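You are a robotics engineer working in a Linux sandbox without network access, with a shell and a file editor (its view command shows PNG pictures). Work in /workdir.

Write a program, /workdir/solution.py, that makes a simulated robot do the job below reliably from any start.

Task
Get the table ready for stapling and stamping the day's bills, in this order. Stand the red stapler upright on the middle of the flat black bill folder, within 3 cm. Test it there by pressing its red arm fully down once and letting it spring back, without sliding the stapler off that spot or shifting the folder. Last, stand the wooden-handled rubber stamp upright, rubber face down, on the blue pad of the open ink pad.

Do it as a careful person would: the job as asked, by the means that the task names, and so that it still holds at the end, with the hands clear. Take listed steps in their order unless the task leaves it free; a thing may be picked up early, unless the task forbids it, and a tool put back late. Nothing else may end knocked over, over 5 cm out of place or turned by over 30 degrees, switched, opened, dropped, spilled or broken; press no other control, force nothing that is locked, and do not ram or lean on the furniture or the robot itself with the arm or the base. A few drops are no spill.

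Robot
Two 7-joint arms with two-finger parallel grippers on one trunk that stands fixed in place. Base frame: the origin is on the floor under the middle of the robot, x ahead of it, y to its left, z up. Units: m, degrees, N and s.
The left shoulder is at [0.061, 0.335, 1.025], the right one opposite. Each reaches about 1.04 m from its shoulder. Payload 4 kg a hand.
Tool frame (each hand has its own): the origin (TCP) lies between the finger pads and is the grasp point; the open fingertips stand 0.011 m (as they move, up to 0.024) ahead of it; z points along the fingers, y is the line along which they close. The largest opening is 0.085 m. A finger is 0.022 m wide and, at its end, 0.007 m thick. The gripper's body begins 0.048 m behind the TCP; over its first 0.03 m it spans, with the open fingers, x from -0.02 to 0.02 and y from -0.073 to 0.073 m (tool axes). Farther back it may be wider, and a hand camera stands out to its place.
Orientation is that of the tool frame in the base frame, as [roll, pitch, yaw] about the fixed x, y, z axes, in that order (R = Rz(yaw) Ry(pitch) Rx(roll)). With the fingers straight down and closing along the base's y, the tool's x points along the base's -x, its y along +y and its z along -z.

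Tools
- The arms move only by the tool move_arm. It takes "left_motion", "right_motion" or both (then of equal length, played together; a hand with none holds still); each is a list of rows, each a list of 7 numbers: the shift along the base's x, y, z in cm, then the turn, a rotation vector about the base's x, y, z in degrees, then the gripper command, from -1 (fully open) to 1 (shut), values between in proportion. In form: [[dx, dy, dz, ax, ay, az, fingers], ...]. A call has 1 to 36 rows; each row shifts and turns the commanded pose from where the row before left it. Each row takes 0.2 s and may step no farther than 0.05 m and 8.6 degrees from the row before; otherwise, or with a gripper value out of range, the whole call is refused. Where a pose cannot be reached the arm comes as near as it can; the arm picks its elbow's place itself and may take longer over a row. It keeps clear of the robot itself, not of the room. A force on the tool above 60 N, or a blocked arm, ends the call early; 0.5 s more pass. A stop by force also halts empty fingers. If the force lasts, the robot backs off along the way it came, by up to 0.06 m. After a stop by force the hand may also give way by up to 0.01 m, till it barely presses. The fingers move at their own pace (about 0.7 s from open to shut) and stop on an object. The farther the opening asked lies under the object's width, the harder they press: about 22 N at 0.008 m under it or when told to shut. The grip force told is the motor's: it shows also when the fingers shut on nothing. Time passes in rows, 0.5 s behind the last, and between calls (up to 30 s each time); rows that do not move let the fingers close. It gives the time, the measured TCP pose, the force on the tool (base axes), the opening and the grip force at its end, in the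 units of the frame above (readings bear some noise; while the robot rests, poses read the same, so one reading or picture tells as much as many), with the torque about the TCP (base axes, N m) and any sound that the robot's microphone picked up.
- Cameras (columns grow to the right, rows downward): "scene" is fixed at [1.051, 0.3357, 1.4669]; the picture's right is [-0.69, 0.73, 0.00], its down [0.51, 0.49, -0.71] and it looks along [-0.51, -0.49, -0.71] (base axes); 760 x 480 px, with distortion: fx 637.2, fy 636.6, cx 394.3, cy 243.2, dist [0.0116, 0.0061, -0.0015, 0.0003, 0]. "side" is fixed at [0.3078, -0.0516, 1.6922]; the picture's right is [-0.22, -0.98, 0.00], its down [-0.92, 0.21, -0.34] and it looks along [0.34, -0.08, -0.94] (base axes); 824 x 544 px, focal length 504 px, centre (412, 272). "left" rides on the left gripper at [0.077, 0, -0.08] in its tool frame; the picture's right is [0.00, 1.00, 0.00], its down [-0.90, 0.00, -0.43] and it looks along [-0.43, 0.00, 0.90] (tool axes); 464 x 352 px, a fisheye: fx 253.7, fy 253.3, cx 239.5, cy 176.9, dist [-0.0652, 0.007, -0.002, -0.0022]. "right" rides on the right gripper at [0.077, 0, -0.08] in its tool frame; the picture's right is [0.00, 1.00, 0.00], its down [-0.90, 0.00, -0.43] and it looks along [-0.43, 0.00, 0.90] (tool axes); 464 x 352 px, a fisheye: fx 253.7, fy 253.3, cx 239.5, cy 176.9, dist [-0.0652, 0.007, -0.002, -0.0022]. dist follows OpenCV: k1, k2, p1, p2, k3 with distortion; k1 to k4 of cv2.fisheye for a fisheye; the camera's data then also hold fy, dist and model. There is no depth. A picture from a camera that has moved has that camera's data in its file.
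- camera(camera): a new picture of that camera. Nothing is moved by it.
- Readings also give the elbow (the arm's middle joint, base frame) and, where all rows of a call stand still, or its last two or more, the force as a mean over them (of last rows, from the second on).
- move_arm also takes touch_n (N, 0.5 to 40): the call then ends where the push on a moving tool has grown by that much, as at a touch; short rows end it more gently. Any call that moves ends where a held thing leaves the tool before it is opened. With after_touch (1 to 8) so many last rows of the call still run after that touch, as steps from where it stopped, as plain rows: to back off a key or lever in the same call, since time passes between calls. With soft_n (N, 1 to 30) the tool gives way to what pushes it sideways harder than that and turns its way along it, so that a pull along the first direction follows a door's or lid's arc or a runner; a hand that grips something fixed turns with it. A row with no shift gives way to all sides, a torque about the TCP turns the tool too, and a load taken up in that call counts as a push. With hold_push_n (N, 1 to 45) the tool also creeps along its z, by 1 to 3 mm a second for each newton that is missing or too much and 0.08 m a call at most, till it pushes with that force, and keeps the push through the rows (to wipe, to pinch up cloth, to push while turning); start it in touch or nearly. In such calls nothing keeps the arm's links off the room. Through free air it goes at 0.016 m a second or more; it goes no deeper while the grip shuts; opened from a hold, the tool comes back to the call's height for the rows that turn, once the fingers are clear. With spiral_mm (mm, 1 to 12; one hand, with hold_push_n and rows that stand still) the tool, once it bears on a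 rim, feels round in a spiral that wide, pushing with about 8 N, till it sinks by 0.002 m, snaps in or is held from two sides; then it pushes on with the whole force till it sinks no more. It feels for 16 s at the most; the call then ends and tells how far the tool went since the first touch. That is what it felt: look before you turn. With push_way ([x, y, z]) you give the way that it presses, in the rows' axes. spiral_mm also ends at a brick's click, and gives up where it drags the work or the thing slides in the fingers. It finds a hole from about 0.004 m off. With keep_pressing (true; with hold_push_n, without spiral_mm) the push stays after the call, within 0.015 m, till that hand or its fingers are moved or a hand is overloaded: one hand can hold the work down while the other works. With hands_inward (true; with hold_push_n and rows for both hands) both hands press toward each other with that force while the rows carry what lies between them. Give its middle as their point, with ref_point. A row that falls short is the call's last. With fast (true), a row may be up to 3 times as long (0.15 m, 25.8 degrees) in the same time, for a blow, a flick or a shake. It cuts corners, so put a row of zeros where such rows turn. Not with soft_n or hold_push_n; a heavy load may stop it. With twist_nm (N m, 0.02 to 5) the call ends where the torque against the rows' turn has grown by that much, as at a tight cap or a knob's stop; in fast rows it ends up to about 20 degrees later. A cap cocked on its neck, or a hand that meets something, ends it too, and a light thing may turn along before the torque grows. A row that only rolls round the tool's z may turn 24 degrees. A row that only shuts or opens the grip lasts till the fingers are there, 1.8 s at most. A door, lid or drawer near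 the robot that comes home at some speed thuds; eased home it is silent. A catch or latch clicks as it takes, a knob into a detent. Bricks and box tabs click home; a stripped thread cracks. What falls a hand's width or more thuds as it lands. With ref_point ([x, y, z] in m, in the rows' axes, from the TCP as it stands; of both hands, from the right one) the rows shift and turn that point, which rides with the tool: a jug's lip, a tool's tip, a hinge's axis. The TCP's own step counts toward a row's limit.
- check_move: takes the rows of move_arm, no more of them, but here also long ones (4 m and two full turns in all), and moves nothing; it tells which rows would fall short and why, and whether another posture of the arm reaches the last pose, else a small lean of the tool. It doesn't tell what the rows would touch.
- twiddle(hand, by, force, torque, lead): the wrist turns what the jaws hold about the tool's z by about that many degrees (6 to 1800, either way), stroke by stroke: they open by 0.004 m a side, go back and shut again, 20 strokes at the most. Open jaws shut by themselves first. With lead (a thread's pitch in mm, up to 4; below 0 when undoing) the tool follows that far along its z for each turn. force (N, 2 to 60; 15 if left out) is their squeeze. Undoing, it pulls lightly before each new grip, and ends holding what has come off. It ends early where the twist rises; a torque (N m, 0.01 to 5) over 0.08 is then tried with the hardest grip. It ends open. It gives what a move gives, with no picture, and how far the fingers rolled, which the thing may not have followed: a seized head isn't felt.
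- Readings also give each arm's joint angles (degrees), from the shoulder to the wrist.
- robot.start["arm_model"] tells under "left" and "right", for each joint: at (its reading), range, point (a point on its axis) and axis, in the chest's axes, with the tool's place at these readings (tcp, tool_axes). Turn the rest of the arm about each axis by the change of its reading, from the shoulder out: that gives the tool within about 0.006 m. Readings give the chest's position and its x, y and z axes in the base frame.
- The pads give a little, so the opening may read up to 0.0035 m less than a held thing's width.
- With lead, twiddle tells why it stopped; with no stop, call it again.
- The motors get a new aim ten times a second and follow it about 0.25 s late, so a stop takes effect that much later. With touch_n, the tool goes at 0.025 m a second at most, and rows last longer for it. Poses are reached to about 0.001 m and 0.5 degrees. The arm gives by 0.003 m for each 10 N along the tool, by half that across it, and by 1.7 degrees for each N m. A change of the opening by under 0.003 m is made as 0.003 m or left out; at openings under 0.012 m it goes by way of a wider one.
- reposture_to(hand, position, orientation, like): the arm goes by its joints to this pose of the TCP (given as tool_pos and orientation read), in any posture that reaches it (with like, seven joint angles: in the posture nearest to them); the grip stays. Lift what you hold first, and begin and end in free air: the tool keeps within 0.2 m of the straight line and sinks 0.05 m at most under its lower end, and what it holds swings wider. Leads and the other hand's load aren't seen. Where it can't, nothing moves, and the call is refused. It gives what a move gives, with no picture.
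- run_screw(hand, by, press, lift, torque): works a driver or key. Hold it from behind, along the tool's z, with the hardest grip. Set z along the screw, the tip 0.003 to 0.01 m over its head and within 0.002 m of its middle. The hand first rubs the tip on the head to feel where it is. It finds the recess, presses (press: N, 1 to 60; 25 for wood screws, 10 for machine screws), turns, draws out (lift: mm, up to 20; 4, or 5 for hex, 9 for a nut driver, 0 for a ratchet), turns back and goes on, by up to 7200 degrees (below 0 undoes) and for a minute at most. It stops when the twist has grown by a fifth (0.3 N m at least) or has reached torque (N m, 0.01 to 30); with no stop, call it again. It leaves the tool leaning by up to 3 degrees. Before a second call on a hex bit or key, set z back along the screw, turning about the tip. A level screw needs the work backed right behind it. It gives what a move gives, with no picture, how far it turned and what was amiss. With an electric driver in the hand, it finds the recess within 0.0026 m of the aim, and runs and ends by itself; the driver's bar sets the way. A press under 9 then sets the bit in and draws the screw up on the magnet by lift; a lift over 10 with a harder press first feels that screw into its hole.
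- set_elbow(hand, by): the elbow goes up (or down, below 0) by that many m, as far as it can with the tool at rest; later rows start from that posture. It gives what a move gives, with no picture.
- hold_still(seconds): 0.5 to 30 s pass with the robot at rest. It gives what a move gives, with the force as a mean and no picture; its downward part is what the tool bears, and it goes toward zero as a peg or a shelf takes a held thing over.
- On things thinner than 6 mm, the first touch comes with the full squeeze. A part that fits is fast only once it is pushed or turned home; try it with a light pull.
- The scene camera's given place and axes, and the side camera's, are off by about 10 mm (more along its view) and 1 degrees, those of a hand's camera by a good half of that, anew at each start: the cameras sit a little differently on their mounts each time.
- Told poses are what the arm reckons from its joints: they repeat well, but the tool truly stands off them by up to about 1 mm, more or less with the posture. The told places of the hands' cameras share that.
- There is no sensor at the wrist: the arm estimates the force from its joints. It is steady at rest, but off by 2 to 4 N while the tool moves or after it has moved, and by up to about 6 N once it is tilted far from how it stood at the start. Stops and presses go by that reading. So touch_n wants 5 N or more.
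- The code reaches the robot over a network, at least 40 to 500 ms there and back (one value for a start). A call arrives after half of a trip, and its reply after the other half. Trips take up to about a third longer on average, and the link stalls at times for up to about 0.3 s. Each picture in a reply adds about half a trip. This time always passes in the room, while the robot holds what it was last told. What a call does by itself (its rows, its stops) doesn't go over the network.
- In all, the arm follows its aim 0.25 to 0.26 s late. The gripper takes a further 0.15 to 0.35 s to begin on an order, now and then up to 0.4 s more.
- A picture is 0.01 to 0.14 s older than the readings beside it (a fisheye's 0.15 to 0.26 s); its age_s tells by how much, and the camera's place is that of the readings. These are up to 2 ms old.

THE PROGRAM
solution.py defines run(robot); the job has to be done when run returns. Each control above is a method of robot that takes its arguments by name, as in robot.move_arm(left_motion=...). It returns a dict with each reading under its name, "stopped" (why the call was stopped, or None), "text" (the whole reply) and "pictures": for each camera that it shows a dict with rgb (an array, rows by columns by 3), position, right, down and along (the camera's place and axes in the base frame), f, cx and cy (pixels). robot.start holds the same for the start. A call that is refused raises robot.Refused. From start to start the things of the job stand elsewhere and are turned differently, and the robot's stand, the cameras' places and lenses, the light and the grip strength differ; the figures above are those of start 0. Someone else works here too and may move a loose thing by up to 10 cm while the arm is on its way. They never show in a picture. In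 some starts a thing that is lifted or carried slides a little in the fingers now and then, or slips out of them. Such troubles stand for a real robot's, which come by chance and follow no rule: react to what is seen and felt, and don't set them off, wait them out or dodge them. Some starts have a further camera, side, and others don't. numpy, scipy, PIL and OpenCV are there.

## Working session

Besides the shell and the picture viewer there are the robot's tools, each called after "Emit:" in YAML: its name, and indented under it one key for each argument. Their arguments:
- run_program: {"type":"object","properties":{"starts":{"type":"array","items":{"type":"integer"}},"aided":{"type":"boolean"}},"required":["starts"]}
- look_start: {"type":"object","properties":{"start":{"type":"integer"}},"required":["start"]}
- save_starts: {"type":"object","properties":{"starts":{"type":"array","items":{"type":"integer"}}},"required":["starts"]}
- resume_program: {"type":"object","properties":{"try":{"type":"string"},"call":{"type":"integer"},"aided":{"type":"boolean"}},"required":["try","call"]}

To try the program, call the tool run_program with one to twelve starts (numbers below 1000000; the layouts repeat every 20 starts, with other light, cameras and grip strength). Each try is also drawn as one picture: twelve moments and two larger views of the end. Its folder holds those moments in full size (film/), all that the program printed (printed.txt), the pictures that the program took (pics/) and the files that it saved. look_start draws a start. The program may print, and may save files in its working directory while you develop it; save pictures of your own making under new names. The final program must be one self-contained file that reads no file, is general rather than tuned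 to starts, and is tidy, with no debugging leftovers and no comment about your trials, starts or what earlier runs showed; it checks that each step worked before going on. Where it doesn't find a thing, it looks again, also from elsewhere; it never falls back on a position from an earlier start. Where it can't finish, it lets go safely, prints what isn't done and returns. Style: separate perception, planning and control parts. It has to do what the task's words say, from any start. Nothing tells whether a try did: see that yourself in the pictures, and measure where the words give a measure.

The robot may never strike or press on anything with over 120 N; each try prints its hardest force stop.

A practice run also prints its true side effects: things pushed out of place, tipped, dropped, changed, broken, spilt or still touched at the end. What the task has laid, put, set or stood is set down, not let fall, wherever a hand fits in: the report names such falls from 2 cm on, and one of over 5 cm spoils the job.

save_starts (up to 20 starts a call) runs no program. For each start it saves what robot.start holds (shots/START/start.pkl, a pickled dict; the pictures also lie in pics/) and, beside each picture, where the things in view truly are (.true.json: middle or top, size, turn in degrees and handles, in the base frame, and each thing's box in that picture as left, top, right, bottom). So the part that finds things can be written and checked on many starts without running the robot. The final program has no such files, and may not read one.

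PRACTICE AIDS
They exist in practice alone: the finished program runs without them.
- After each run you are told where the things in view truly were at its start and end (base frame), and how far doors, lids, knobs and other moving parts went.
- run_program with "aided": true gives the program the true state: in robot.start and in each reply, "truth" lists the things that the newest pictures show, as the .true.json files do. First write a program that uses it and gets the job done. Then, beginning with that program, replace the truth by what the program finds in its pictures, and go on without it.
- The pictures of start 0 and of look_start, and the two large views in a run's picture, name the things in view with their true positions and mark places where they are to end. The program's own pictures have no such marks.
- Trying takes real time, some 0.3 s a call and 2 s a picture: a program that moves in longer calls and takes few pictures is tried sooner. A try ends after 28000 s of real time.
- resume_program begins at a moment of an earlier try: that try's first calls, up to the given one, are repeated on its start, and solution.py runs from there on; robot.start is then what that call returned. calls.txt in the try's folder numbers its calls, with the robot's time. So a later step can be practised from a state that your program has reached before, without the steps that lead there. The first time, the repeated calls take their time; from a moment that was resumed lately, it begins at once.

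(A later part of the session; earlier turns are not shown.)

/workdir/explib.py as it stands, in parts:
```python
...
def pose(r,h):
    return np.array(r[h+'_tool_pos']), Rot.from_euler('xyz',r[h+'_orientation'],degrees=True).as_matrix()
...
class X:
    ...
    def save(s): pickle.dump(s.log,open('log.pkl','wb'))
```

View /workdir/my/m.png

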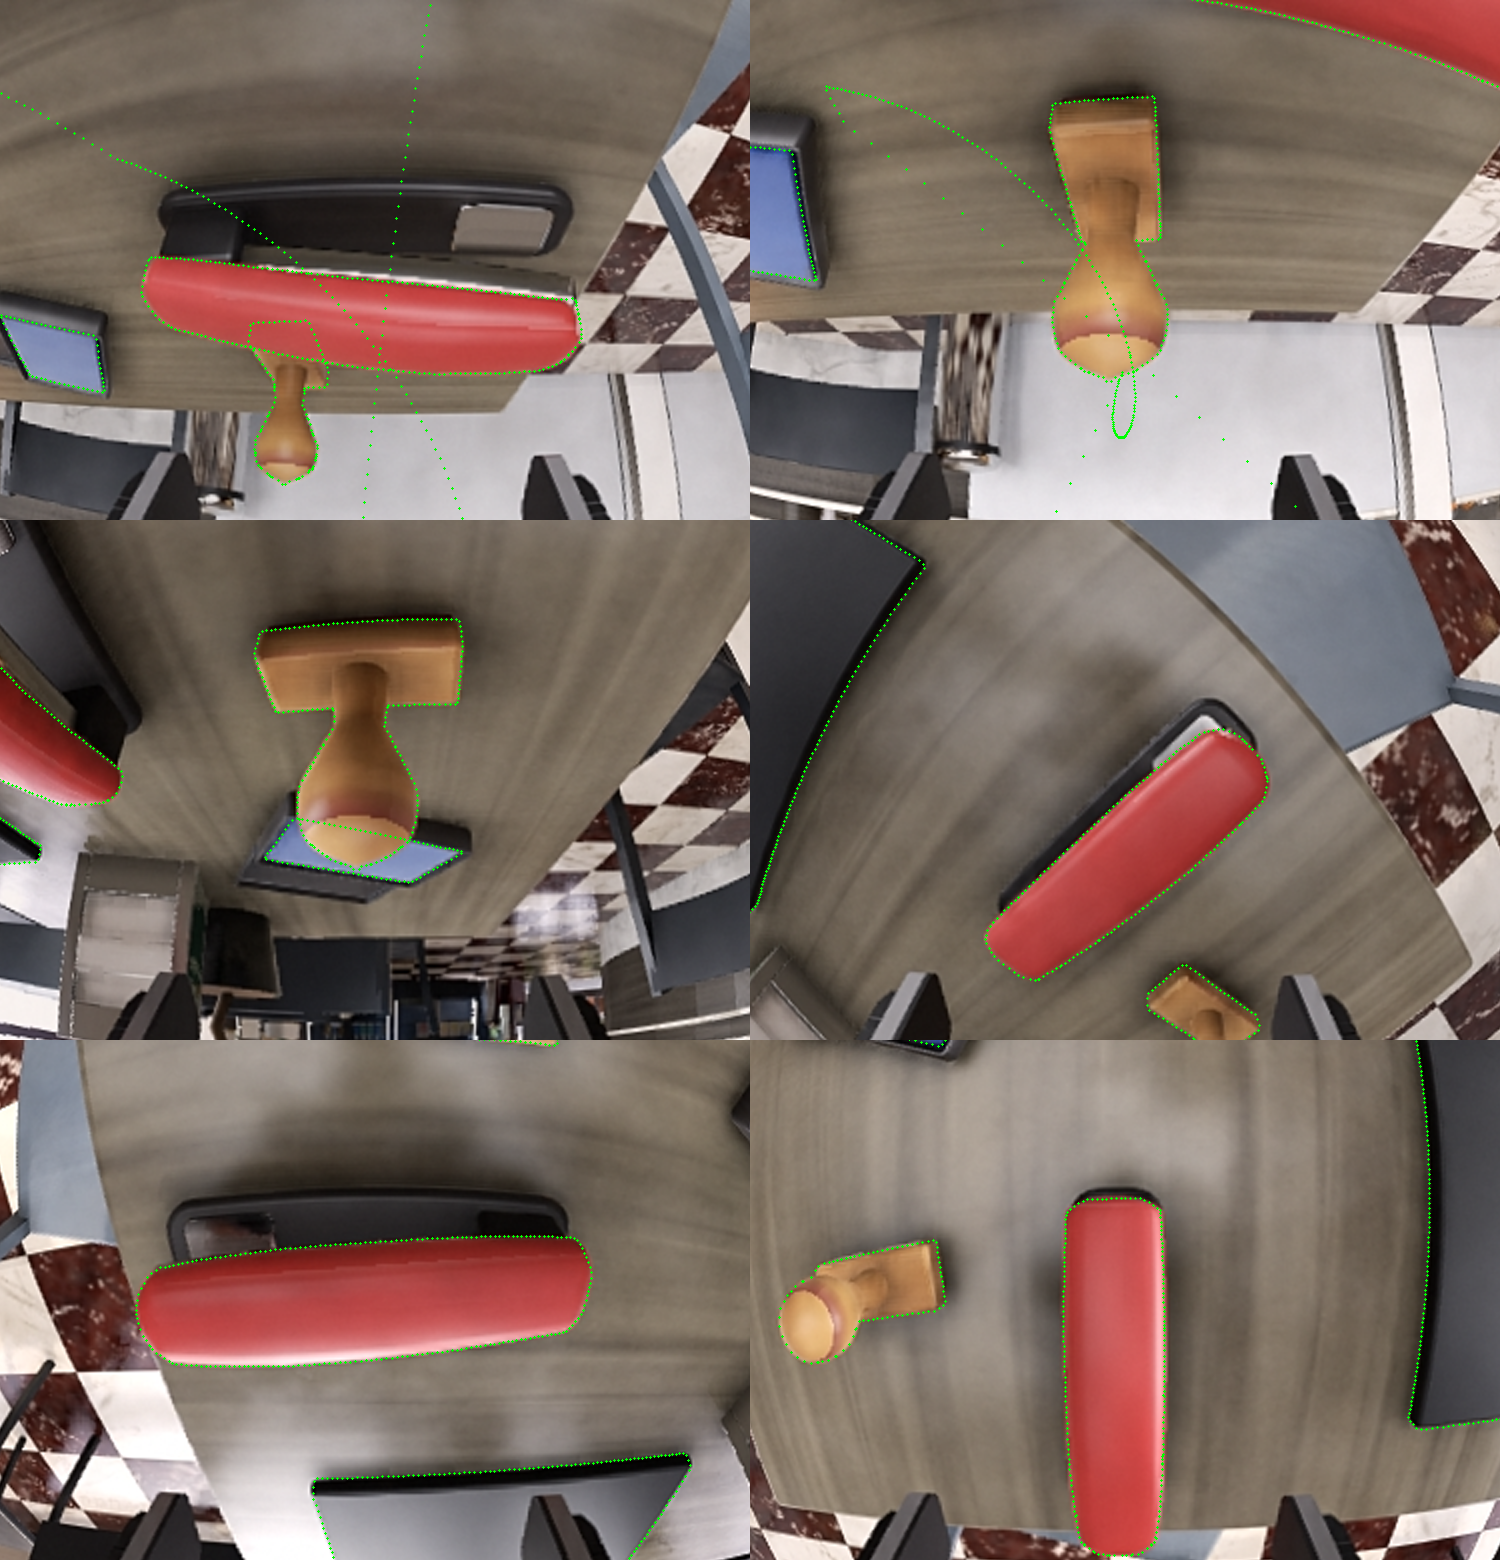

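```bash
cd /workdir; cat > dev/common.py <<'E'
import pickle,json,glob,numpy as np
def load(i):
    s=pickle.load(open(f'/workdir/shots/{i}/start.pkl','rb')); th={}
    for j in {i%20,i%20+20,i%20+40,i}:
        for f in glob.glob(f'/workdir/shots/{j}/pics/*.true.json'):
            for t in json.load(open(f))['things']: th[t['name']+('_top' if 'top' in t else '')]=t
    return s,th
E
cat > dev/colours.py <<'E'
import sys; sys.path.insert(0,'dev')
from common import *
import cv2
import matplotlib; matplotlib.use('Agg'); import matplotlib.pyplot as plt
E
python3 -c "import matplotlib; print(matplotlib.__version__)"; cat > dev/colours.py <<'E'
import sys; sys.path.insert(0,'dev')
from common import *
import cv2
def proj(p,P):
    c=(np.atleast_2d(P)-p['position'])@np.array([p['right'],p['down'],p['along']]).T
    if p.get('model')=='fisheye':
        r=np.hypot(c[:,0],c[:,1]); t=np.arctan2(r,c[:,2]); k=p['dist']; t2=t*t; d=t*(1+t2*(k[0]+t2*(k[1]+t2*(k[2]+t2*k[3]))))/r
    else: d=1/c[:,2]
    return np.c_[c[:,0]*d*p['f']+p['cx'],c[:,1]*d*p.get('fy',p['f'])+p['cy']]
tiles={k:[] for k in('stamp','stapler','pad')}
for i in range(60):
    s,th=load(i)
    for cam in ('scene','left'):
        p=s['pictures'][cam]; im=cv2.copyMakeBorder(p['rgb'],100,100,100,100,0)
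        for k,P,r in(('stamp',th['rubber stamp']['centre'],.065),('stapler',th['stapler arm']['centre'],.1),('pad',th['ink pad_top']['top'],.08)):
            u=proj(p,P)[0]; rr=int(r*p['f']/np.linalg.norm(P-p['position'])); x,y=(u+100).astype(int)
            if not(0<u[0]<p['rgb'].shape[1] and 0<u[1]<p['rgb'].shape[0]) or rr>99: continue
            tiles[k].append((cam,cv2.resize(im[y-rr:y+rr,x-rr:x+rr],(96,96),interpolation=cv2.INTER_AREA)))
for k,T in tiles.items():
    T=[t for c,t in sorted(T,key=lambda a:a[0])]
    while len(T)%15: T.append(T[0]*0)
    M=np.vstack([np.hstack(T[j:j+15]) for j in range(0,len(T),15)]); np.save(f'my/tiles_{k}.npy',M)
M=np.load('my/tiles_stamp.npy').astype(np.float32); R,G,B=M.transpose(2,0,1)
f=np.log((R+10)/(B+10))
cv2.imwrite('my/m.png',np.vstack([M[:,:,::-1],cv2.applyColorMap(np.clip(f*200,0,255).astype(np.uint8),cv2.COLORMAP_JET)]))
E
python3 dev/colours.py
```

```text
Traceback (most recent call last):
  File "<string>", line 1, in <module>
    import matplotlib; print(matplotlib.__version__)
    ^^^^^^^^^^^^^^^^^
ModuleNotFoundError: No module named 'matplotlib'
[ WARN:0@0.585] global loadsave.cpp:1063 imwrite_ Unsupported depth image for selected encoder is fallbacked to CV_8U.
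```

View /workdir/my/m.png

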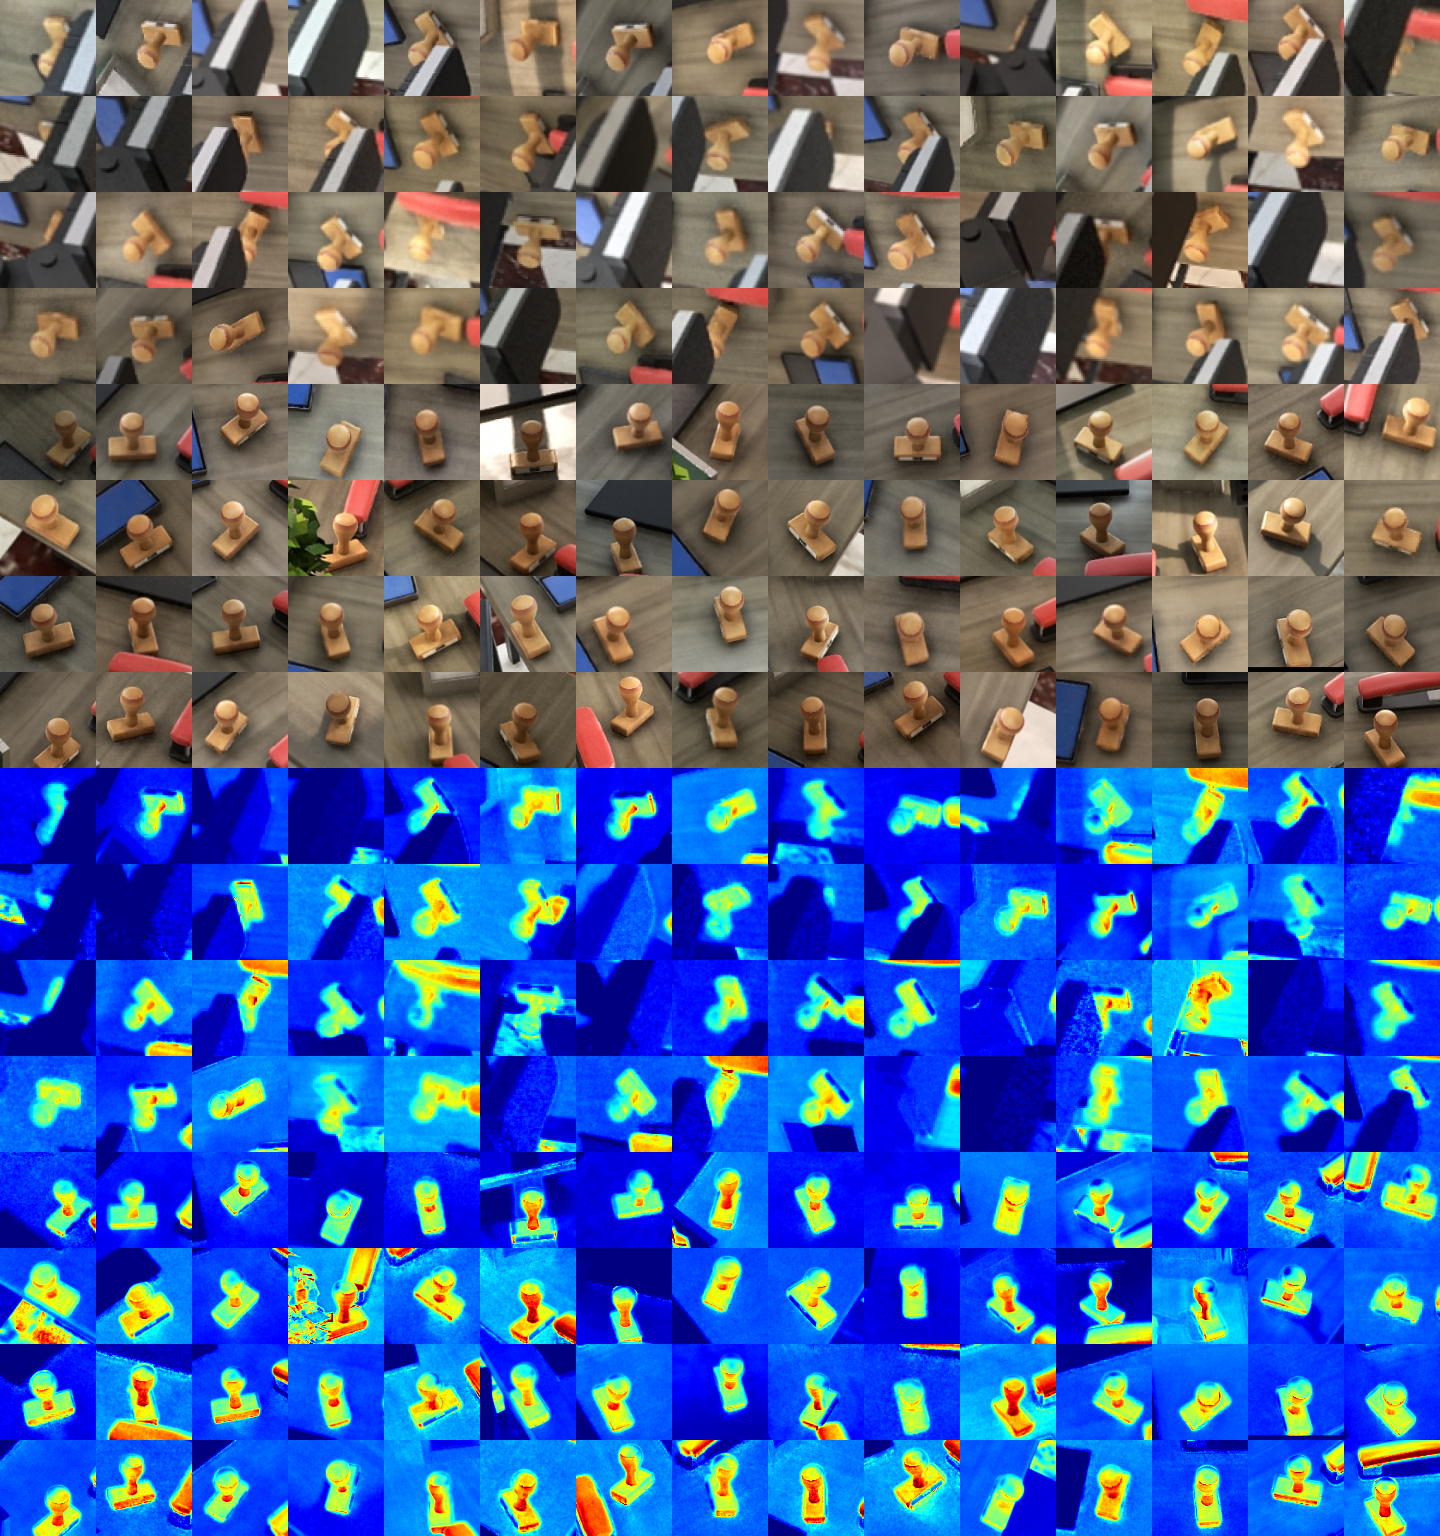

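```bash
cd /workdir; cat > dev/iktest.py <<'E'
import sys; sys.path.insert(0,'.'); sys.path.insert(0,'dev')
from explib import *
from common import load
s,_=load(17); M=s['arm_model']['left']; chest=np.array(s['chest position'])
q0=np.radians(M['at']); P=np.array(M['point'])+chest; A=np.array(M['axis']); A/=np.linalg.norm(A,axis=1,keepdims=True)
tcp=np.array(M['tcp'])+chest; R0=np.array(M['tool_axes']).T; lim=np.radians(M['range'])
def fk(q):
    R=np.eye(3); t=np.zeros(3); pts=[];ax=[]
    for i in range(7):
        pts.append(R@P[i]+t); ax.append(R@A[i]); Ri=Rot.from_rotvec(A[i]*(q[i]-q0[i])).as_matrix()
        t=t+R@(P[i]-Ri@P[i]); R=R@Ri
    return R@tcp+t,R@R0,np.array(pts),np.array(ax)
def track(q,p,R,k,W,qref):
    for _ in range(3):
        p1,R1,pts,ax=fk(q); e=np.r_[p-p1,Rot.from_matrix(R@R1.T).as_rotvec()]
        J=np.r_[np.cross(ax,p1-pts).T,ax.T]*W
        Ji=J.T@np.linalg.inv(J@J.T+1e-4*np.eye(6))
        q=q+W*(Ji@e+k*(np.eye(7)-Ji@J)@((qref-q)/W)); q=np.clip(q,lim[:,0],lim[:,1])
    return q
log=[l[1] for l in pickle.load(open('runs/003_start17/log.pkl','rb')) if l[0]=='left'][:22]
np.set_printoptions(precision=0,suppress=True,linewidth=150)
for k,qref in [(0,q0),(.003,q0),(.003,lim.mean(1))]:
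    print('k',k); prev=s
    for r in log:
        q=np.radians(prev['left_joint angles']); pa,Ra=pose(prev,'left'); pb,Rb=pose(r,'left'); w=Rot.from_matrix(Rb@Ra.T).as_rotvec()
        for f in np.linspace(0,1,21)[1:]: q=track(q,pa+(pb-pa)*f,Rot.from_rotvec(w*f).as_matrix()@Ra,k,np.ones(7),qref)
        qt=np.array(r['left_joint angles'])
        print(qt,np.degrees(q)-qt,'fk err mm',1e3*(fk(np.radians(qt))[0]-pb)) if k==0 else print(np.degrees(q)-qt)
        prev=r
E
python3 dev/iktest.py
```

```text
k 0
[ 18.  41. -28.  57.  18.  86. 138.] [ 0. -0.  1. -0. -0. -0.  0.] fk err mm [ 0.  1. -0.]
[ 17.  46. -27.  71.  20.  68. 135.] [ 0. -0.  0.  0. -0. -0.  0.] fk err mm [ 0. -0.  0.]
[ 21.  39. -26.  97.  34.  44. 116.] [ 3. -1.  5.  0. -4. -1.  3.] fk err mm [ 1.  1. -0.]
[ 70.  38.  33. 116.  76.   9.  58.] [-14.  -3. -20.  -1.  10.  12.  -7.] fk err mm [-0.  0.  0.]
[55. 46. 21. 96. 68. 16. 72.] [ 0.  0.  0. -0. -1. -0.  1.] fk err mm [-0.  1. -0.]
[ 54.  53.  53. 101.  70. -51. 105.] [ 1.  1.  1.  0. -0. -1. -1.] fk err mm [0. 0. 0.]
[ 32.  62.  47.  69.  92. -84. 118.] [ 0.  0.  1. -0. -1. -1. -0.] fk err mm [ 0.  0. -0.]
[ 48.  61.  63.  66. 108. -77.  81.] [-0. -0. -0. -0.  0.  0. -0.] fk err mm [-0.  0. -0.]
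[ 63.  60.  75.  75. 123. -85.  52.] [ 0. -0. -0.  0.  0.  0. -0.] fk err mm [0. 0. 0.]
[ 63.  63.  79.  74. 120. -88.  28.] [ 0. -0. -0. -0.  0.  0. -0.] fk err mm [ 0.  1. -1.]
[ 64.  66.  87.  73. 114. -94. -35.] [-0.  0.  1. -0. -1. -1.  0.] fk err mm [ 0. -0. -0.]
[  64.   71.   96.   74.  107. -100. -123.] [ 0.  0. -0. -0.  0.  0. -0.] fk err mm [-0. -0.  0.]
[  52.   75.   88.   55.  104. -117. -176.] [ 0.  0.  0. -0. -0.  0.  0.] fk err mm [-0.  0.  0.]
[ 62.  61.  74.  75. 123. -84. -84.] [  2.   9.  16.  -0. -13. -11.   5.] fk err mm [-0.  1.  0.]
[ 62.  66.  69.  79. 118. -76. -80.] [ 0.  0.  1.  0. -0. -0.  0.] fk err mm [-1. -0. -0.]
[ 62.  68.  69.  80. 116. -75. -80.] [-0. -0. -1. -0.  1.  1. -0.] fk err mm [-0. -1.  0.]
[ 62.  65.  71.  78. 119. -78. -81.] [ 0.  0.  0.  0. -0. -0.  0.] fk err mm [-0. -0. -1.]
[ 96.  60.  75. 102. 118. -71. -93.] [ 0.  0.  0. -0. -0. -0. -0.] fk err mm [-0. -0.  0.]
[ 95.  62.  73. 103. 115. -69. -91.] [-0. -0. -0.  0.  0.  0. -0.] fk err mm [1. 0. 0.]
[  96.   50.   71.   99.  130.  -69. -101.] [ 2.  6.  9. -0. -7. -7.  5.] fk err mm [-1.  0. -0.]
[ 95.  46.  72. 106. 131. -66. -96.] [ 0.  0.  0.  0. -0. -0.  0.] fk err mm [-0. -0.  0.]
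[ 94.  48.  70. 107. 129. -63. -94.] [ 0.  0.  0. -0. -0. -0. -0.] fk err mm [-0.  0. -0.]
k 0.003
[ 0. -0.  1. -0. -0. -0.  0.]
[ 0. -0.  1.  0. -1. -0.  1.]
[ 4. -1.  6.  0. -5. -2.  4.]
[-13.  -3. -19.  -1.  10.  11.  -6.]
[ 0.  0.  1. -0. -1. -0.  1.]
[ -7.  -5. -13.  -0.   2.   9.   5.]
[ -5.  -3. -13.  -0.   9.   7.  -1.]
[ -3.  -4. -10.  -0.   8.   5.  -2.]
[-2. -4. -8. -0.  6.  4. -3.]
[-1. -4. -7. -0.  6.  5. -3.]
[-1. -4. -7. -0.  5.  4. -2.]
[-0. -4. -7. -0.  6.  6. -2.]
[-0. -3. -7. -0.  6.  4.  0.]
[ 1.  3.  6. -0. -5. -4.  2.]
[-1. -2. -4. -0.  3.  2. -1.]
[-2. -3. -5. -0.  4.  4. -2.]
[-1. -2. -4. -0.  4.  3. -2.]
[-1. -3. -5. -0.  3.  4. -3.]
[-2. -4. -6. -0.  4.  5. -3.]
[ 1.  3.  5. -0. -3. -3.  3.]
[-0. -0. -1.  0.  0.  0. -0.]
[-0. -1. -1. -0.  1.  1. -1.]
k 0.003
[-0.  0. -0. -0.  0.  0. -0.]
[-0.  0. -0.  0.  0.  0. -0.]
[ 2. -1.  3.  0. -3. -1.  2.]
[-15.  -3. -22.  -1.  11.  13.  -7.]
[-1. -0. -1. -0.  1.  1. -0.]
[-1. -1. -3. -0.  1.  2.  1.]
[-2. -2. -5. -0.  4.  3. -0.]
[-2. -2. -6. -0.  5.  3. -1.]
[-1. -3. -6. -0.  5.  3. -2.]
[-1. -3. -6. -0.  5.  4. -2.]
[-0. -3. -5. -0.  4.  3. -2.]
[ 0. -3. -5. -0.  4.  4. -1.]
[-0. -2. -4. -0.  4.  2.  0.]
[ 2.  5. 10. -0. -8. -7.  3.]
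[-1. -1. -2. -0.  2.  2. -1.]
[-1. -2. -4. -0.  3.  2. -1.]
[-1. -1. -3.  0.  2.  2. -1.]
[-1. -2. -4. -0.  3.  3. -2.]
[-1. -3. -5. -0.  3.  4. -2.]
[ 1.  3.  5. -0. -4. -4.  3.]
[-0. -1. -1.  0.  1.  1. -1.]
[-0. -1. -1. -0.  1.  1. -1.]
```

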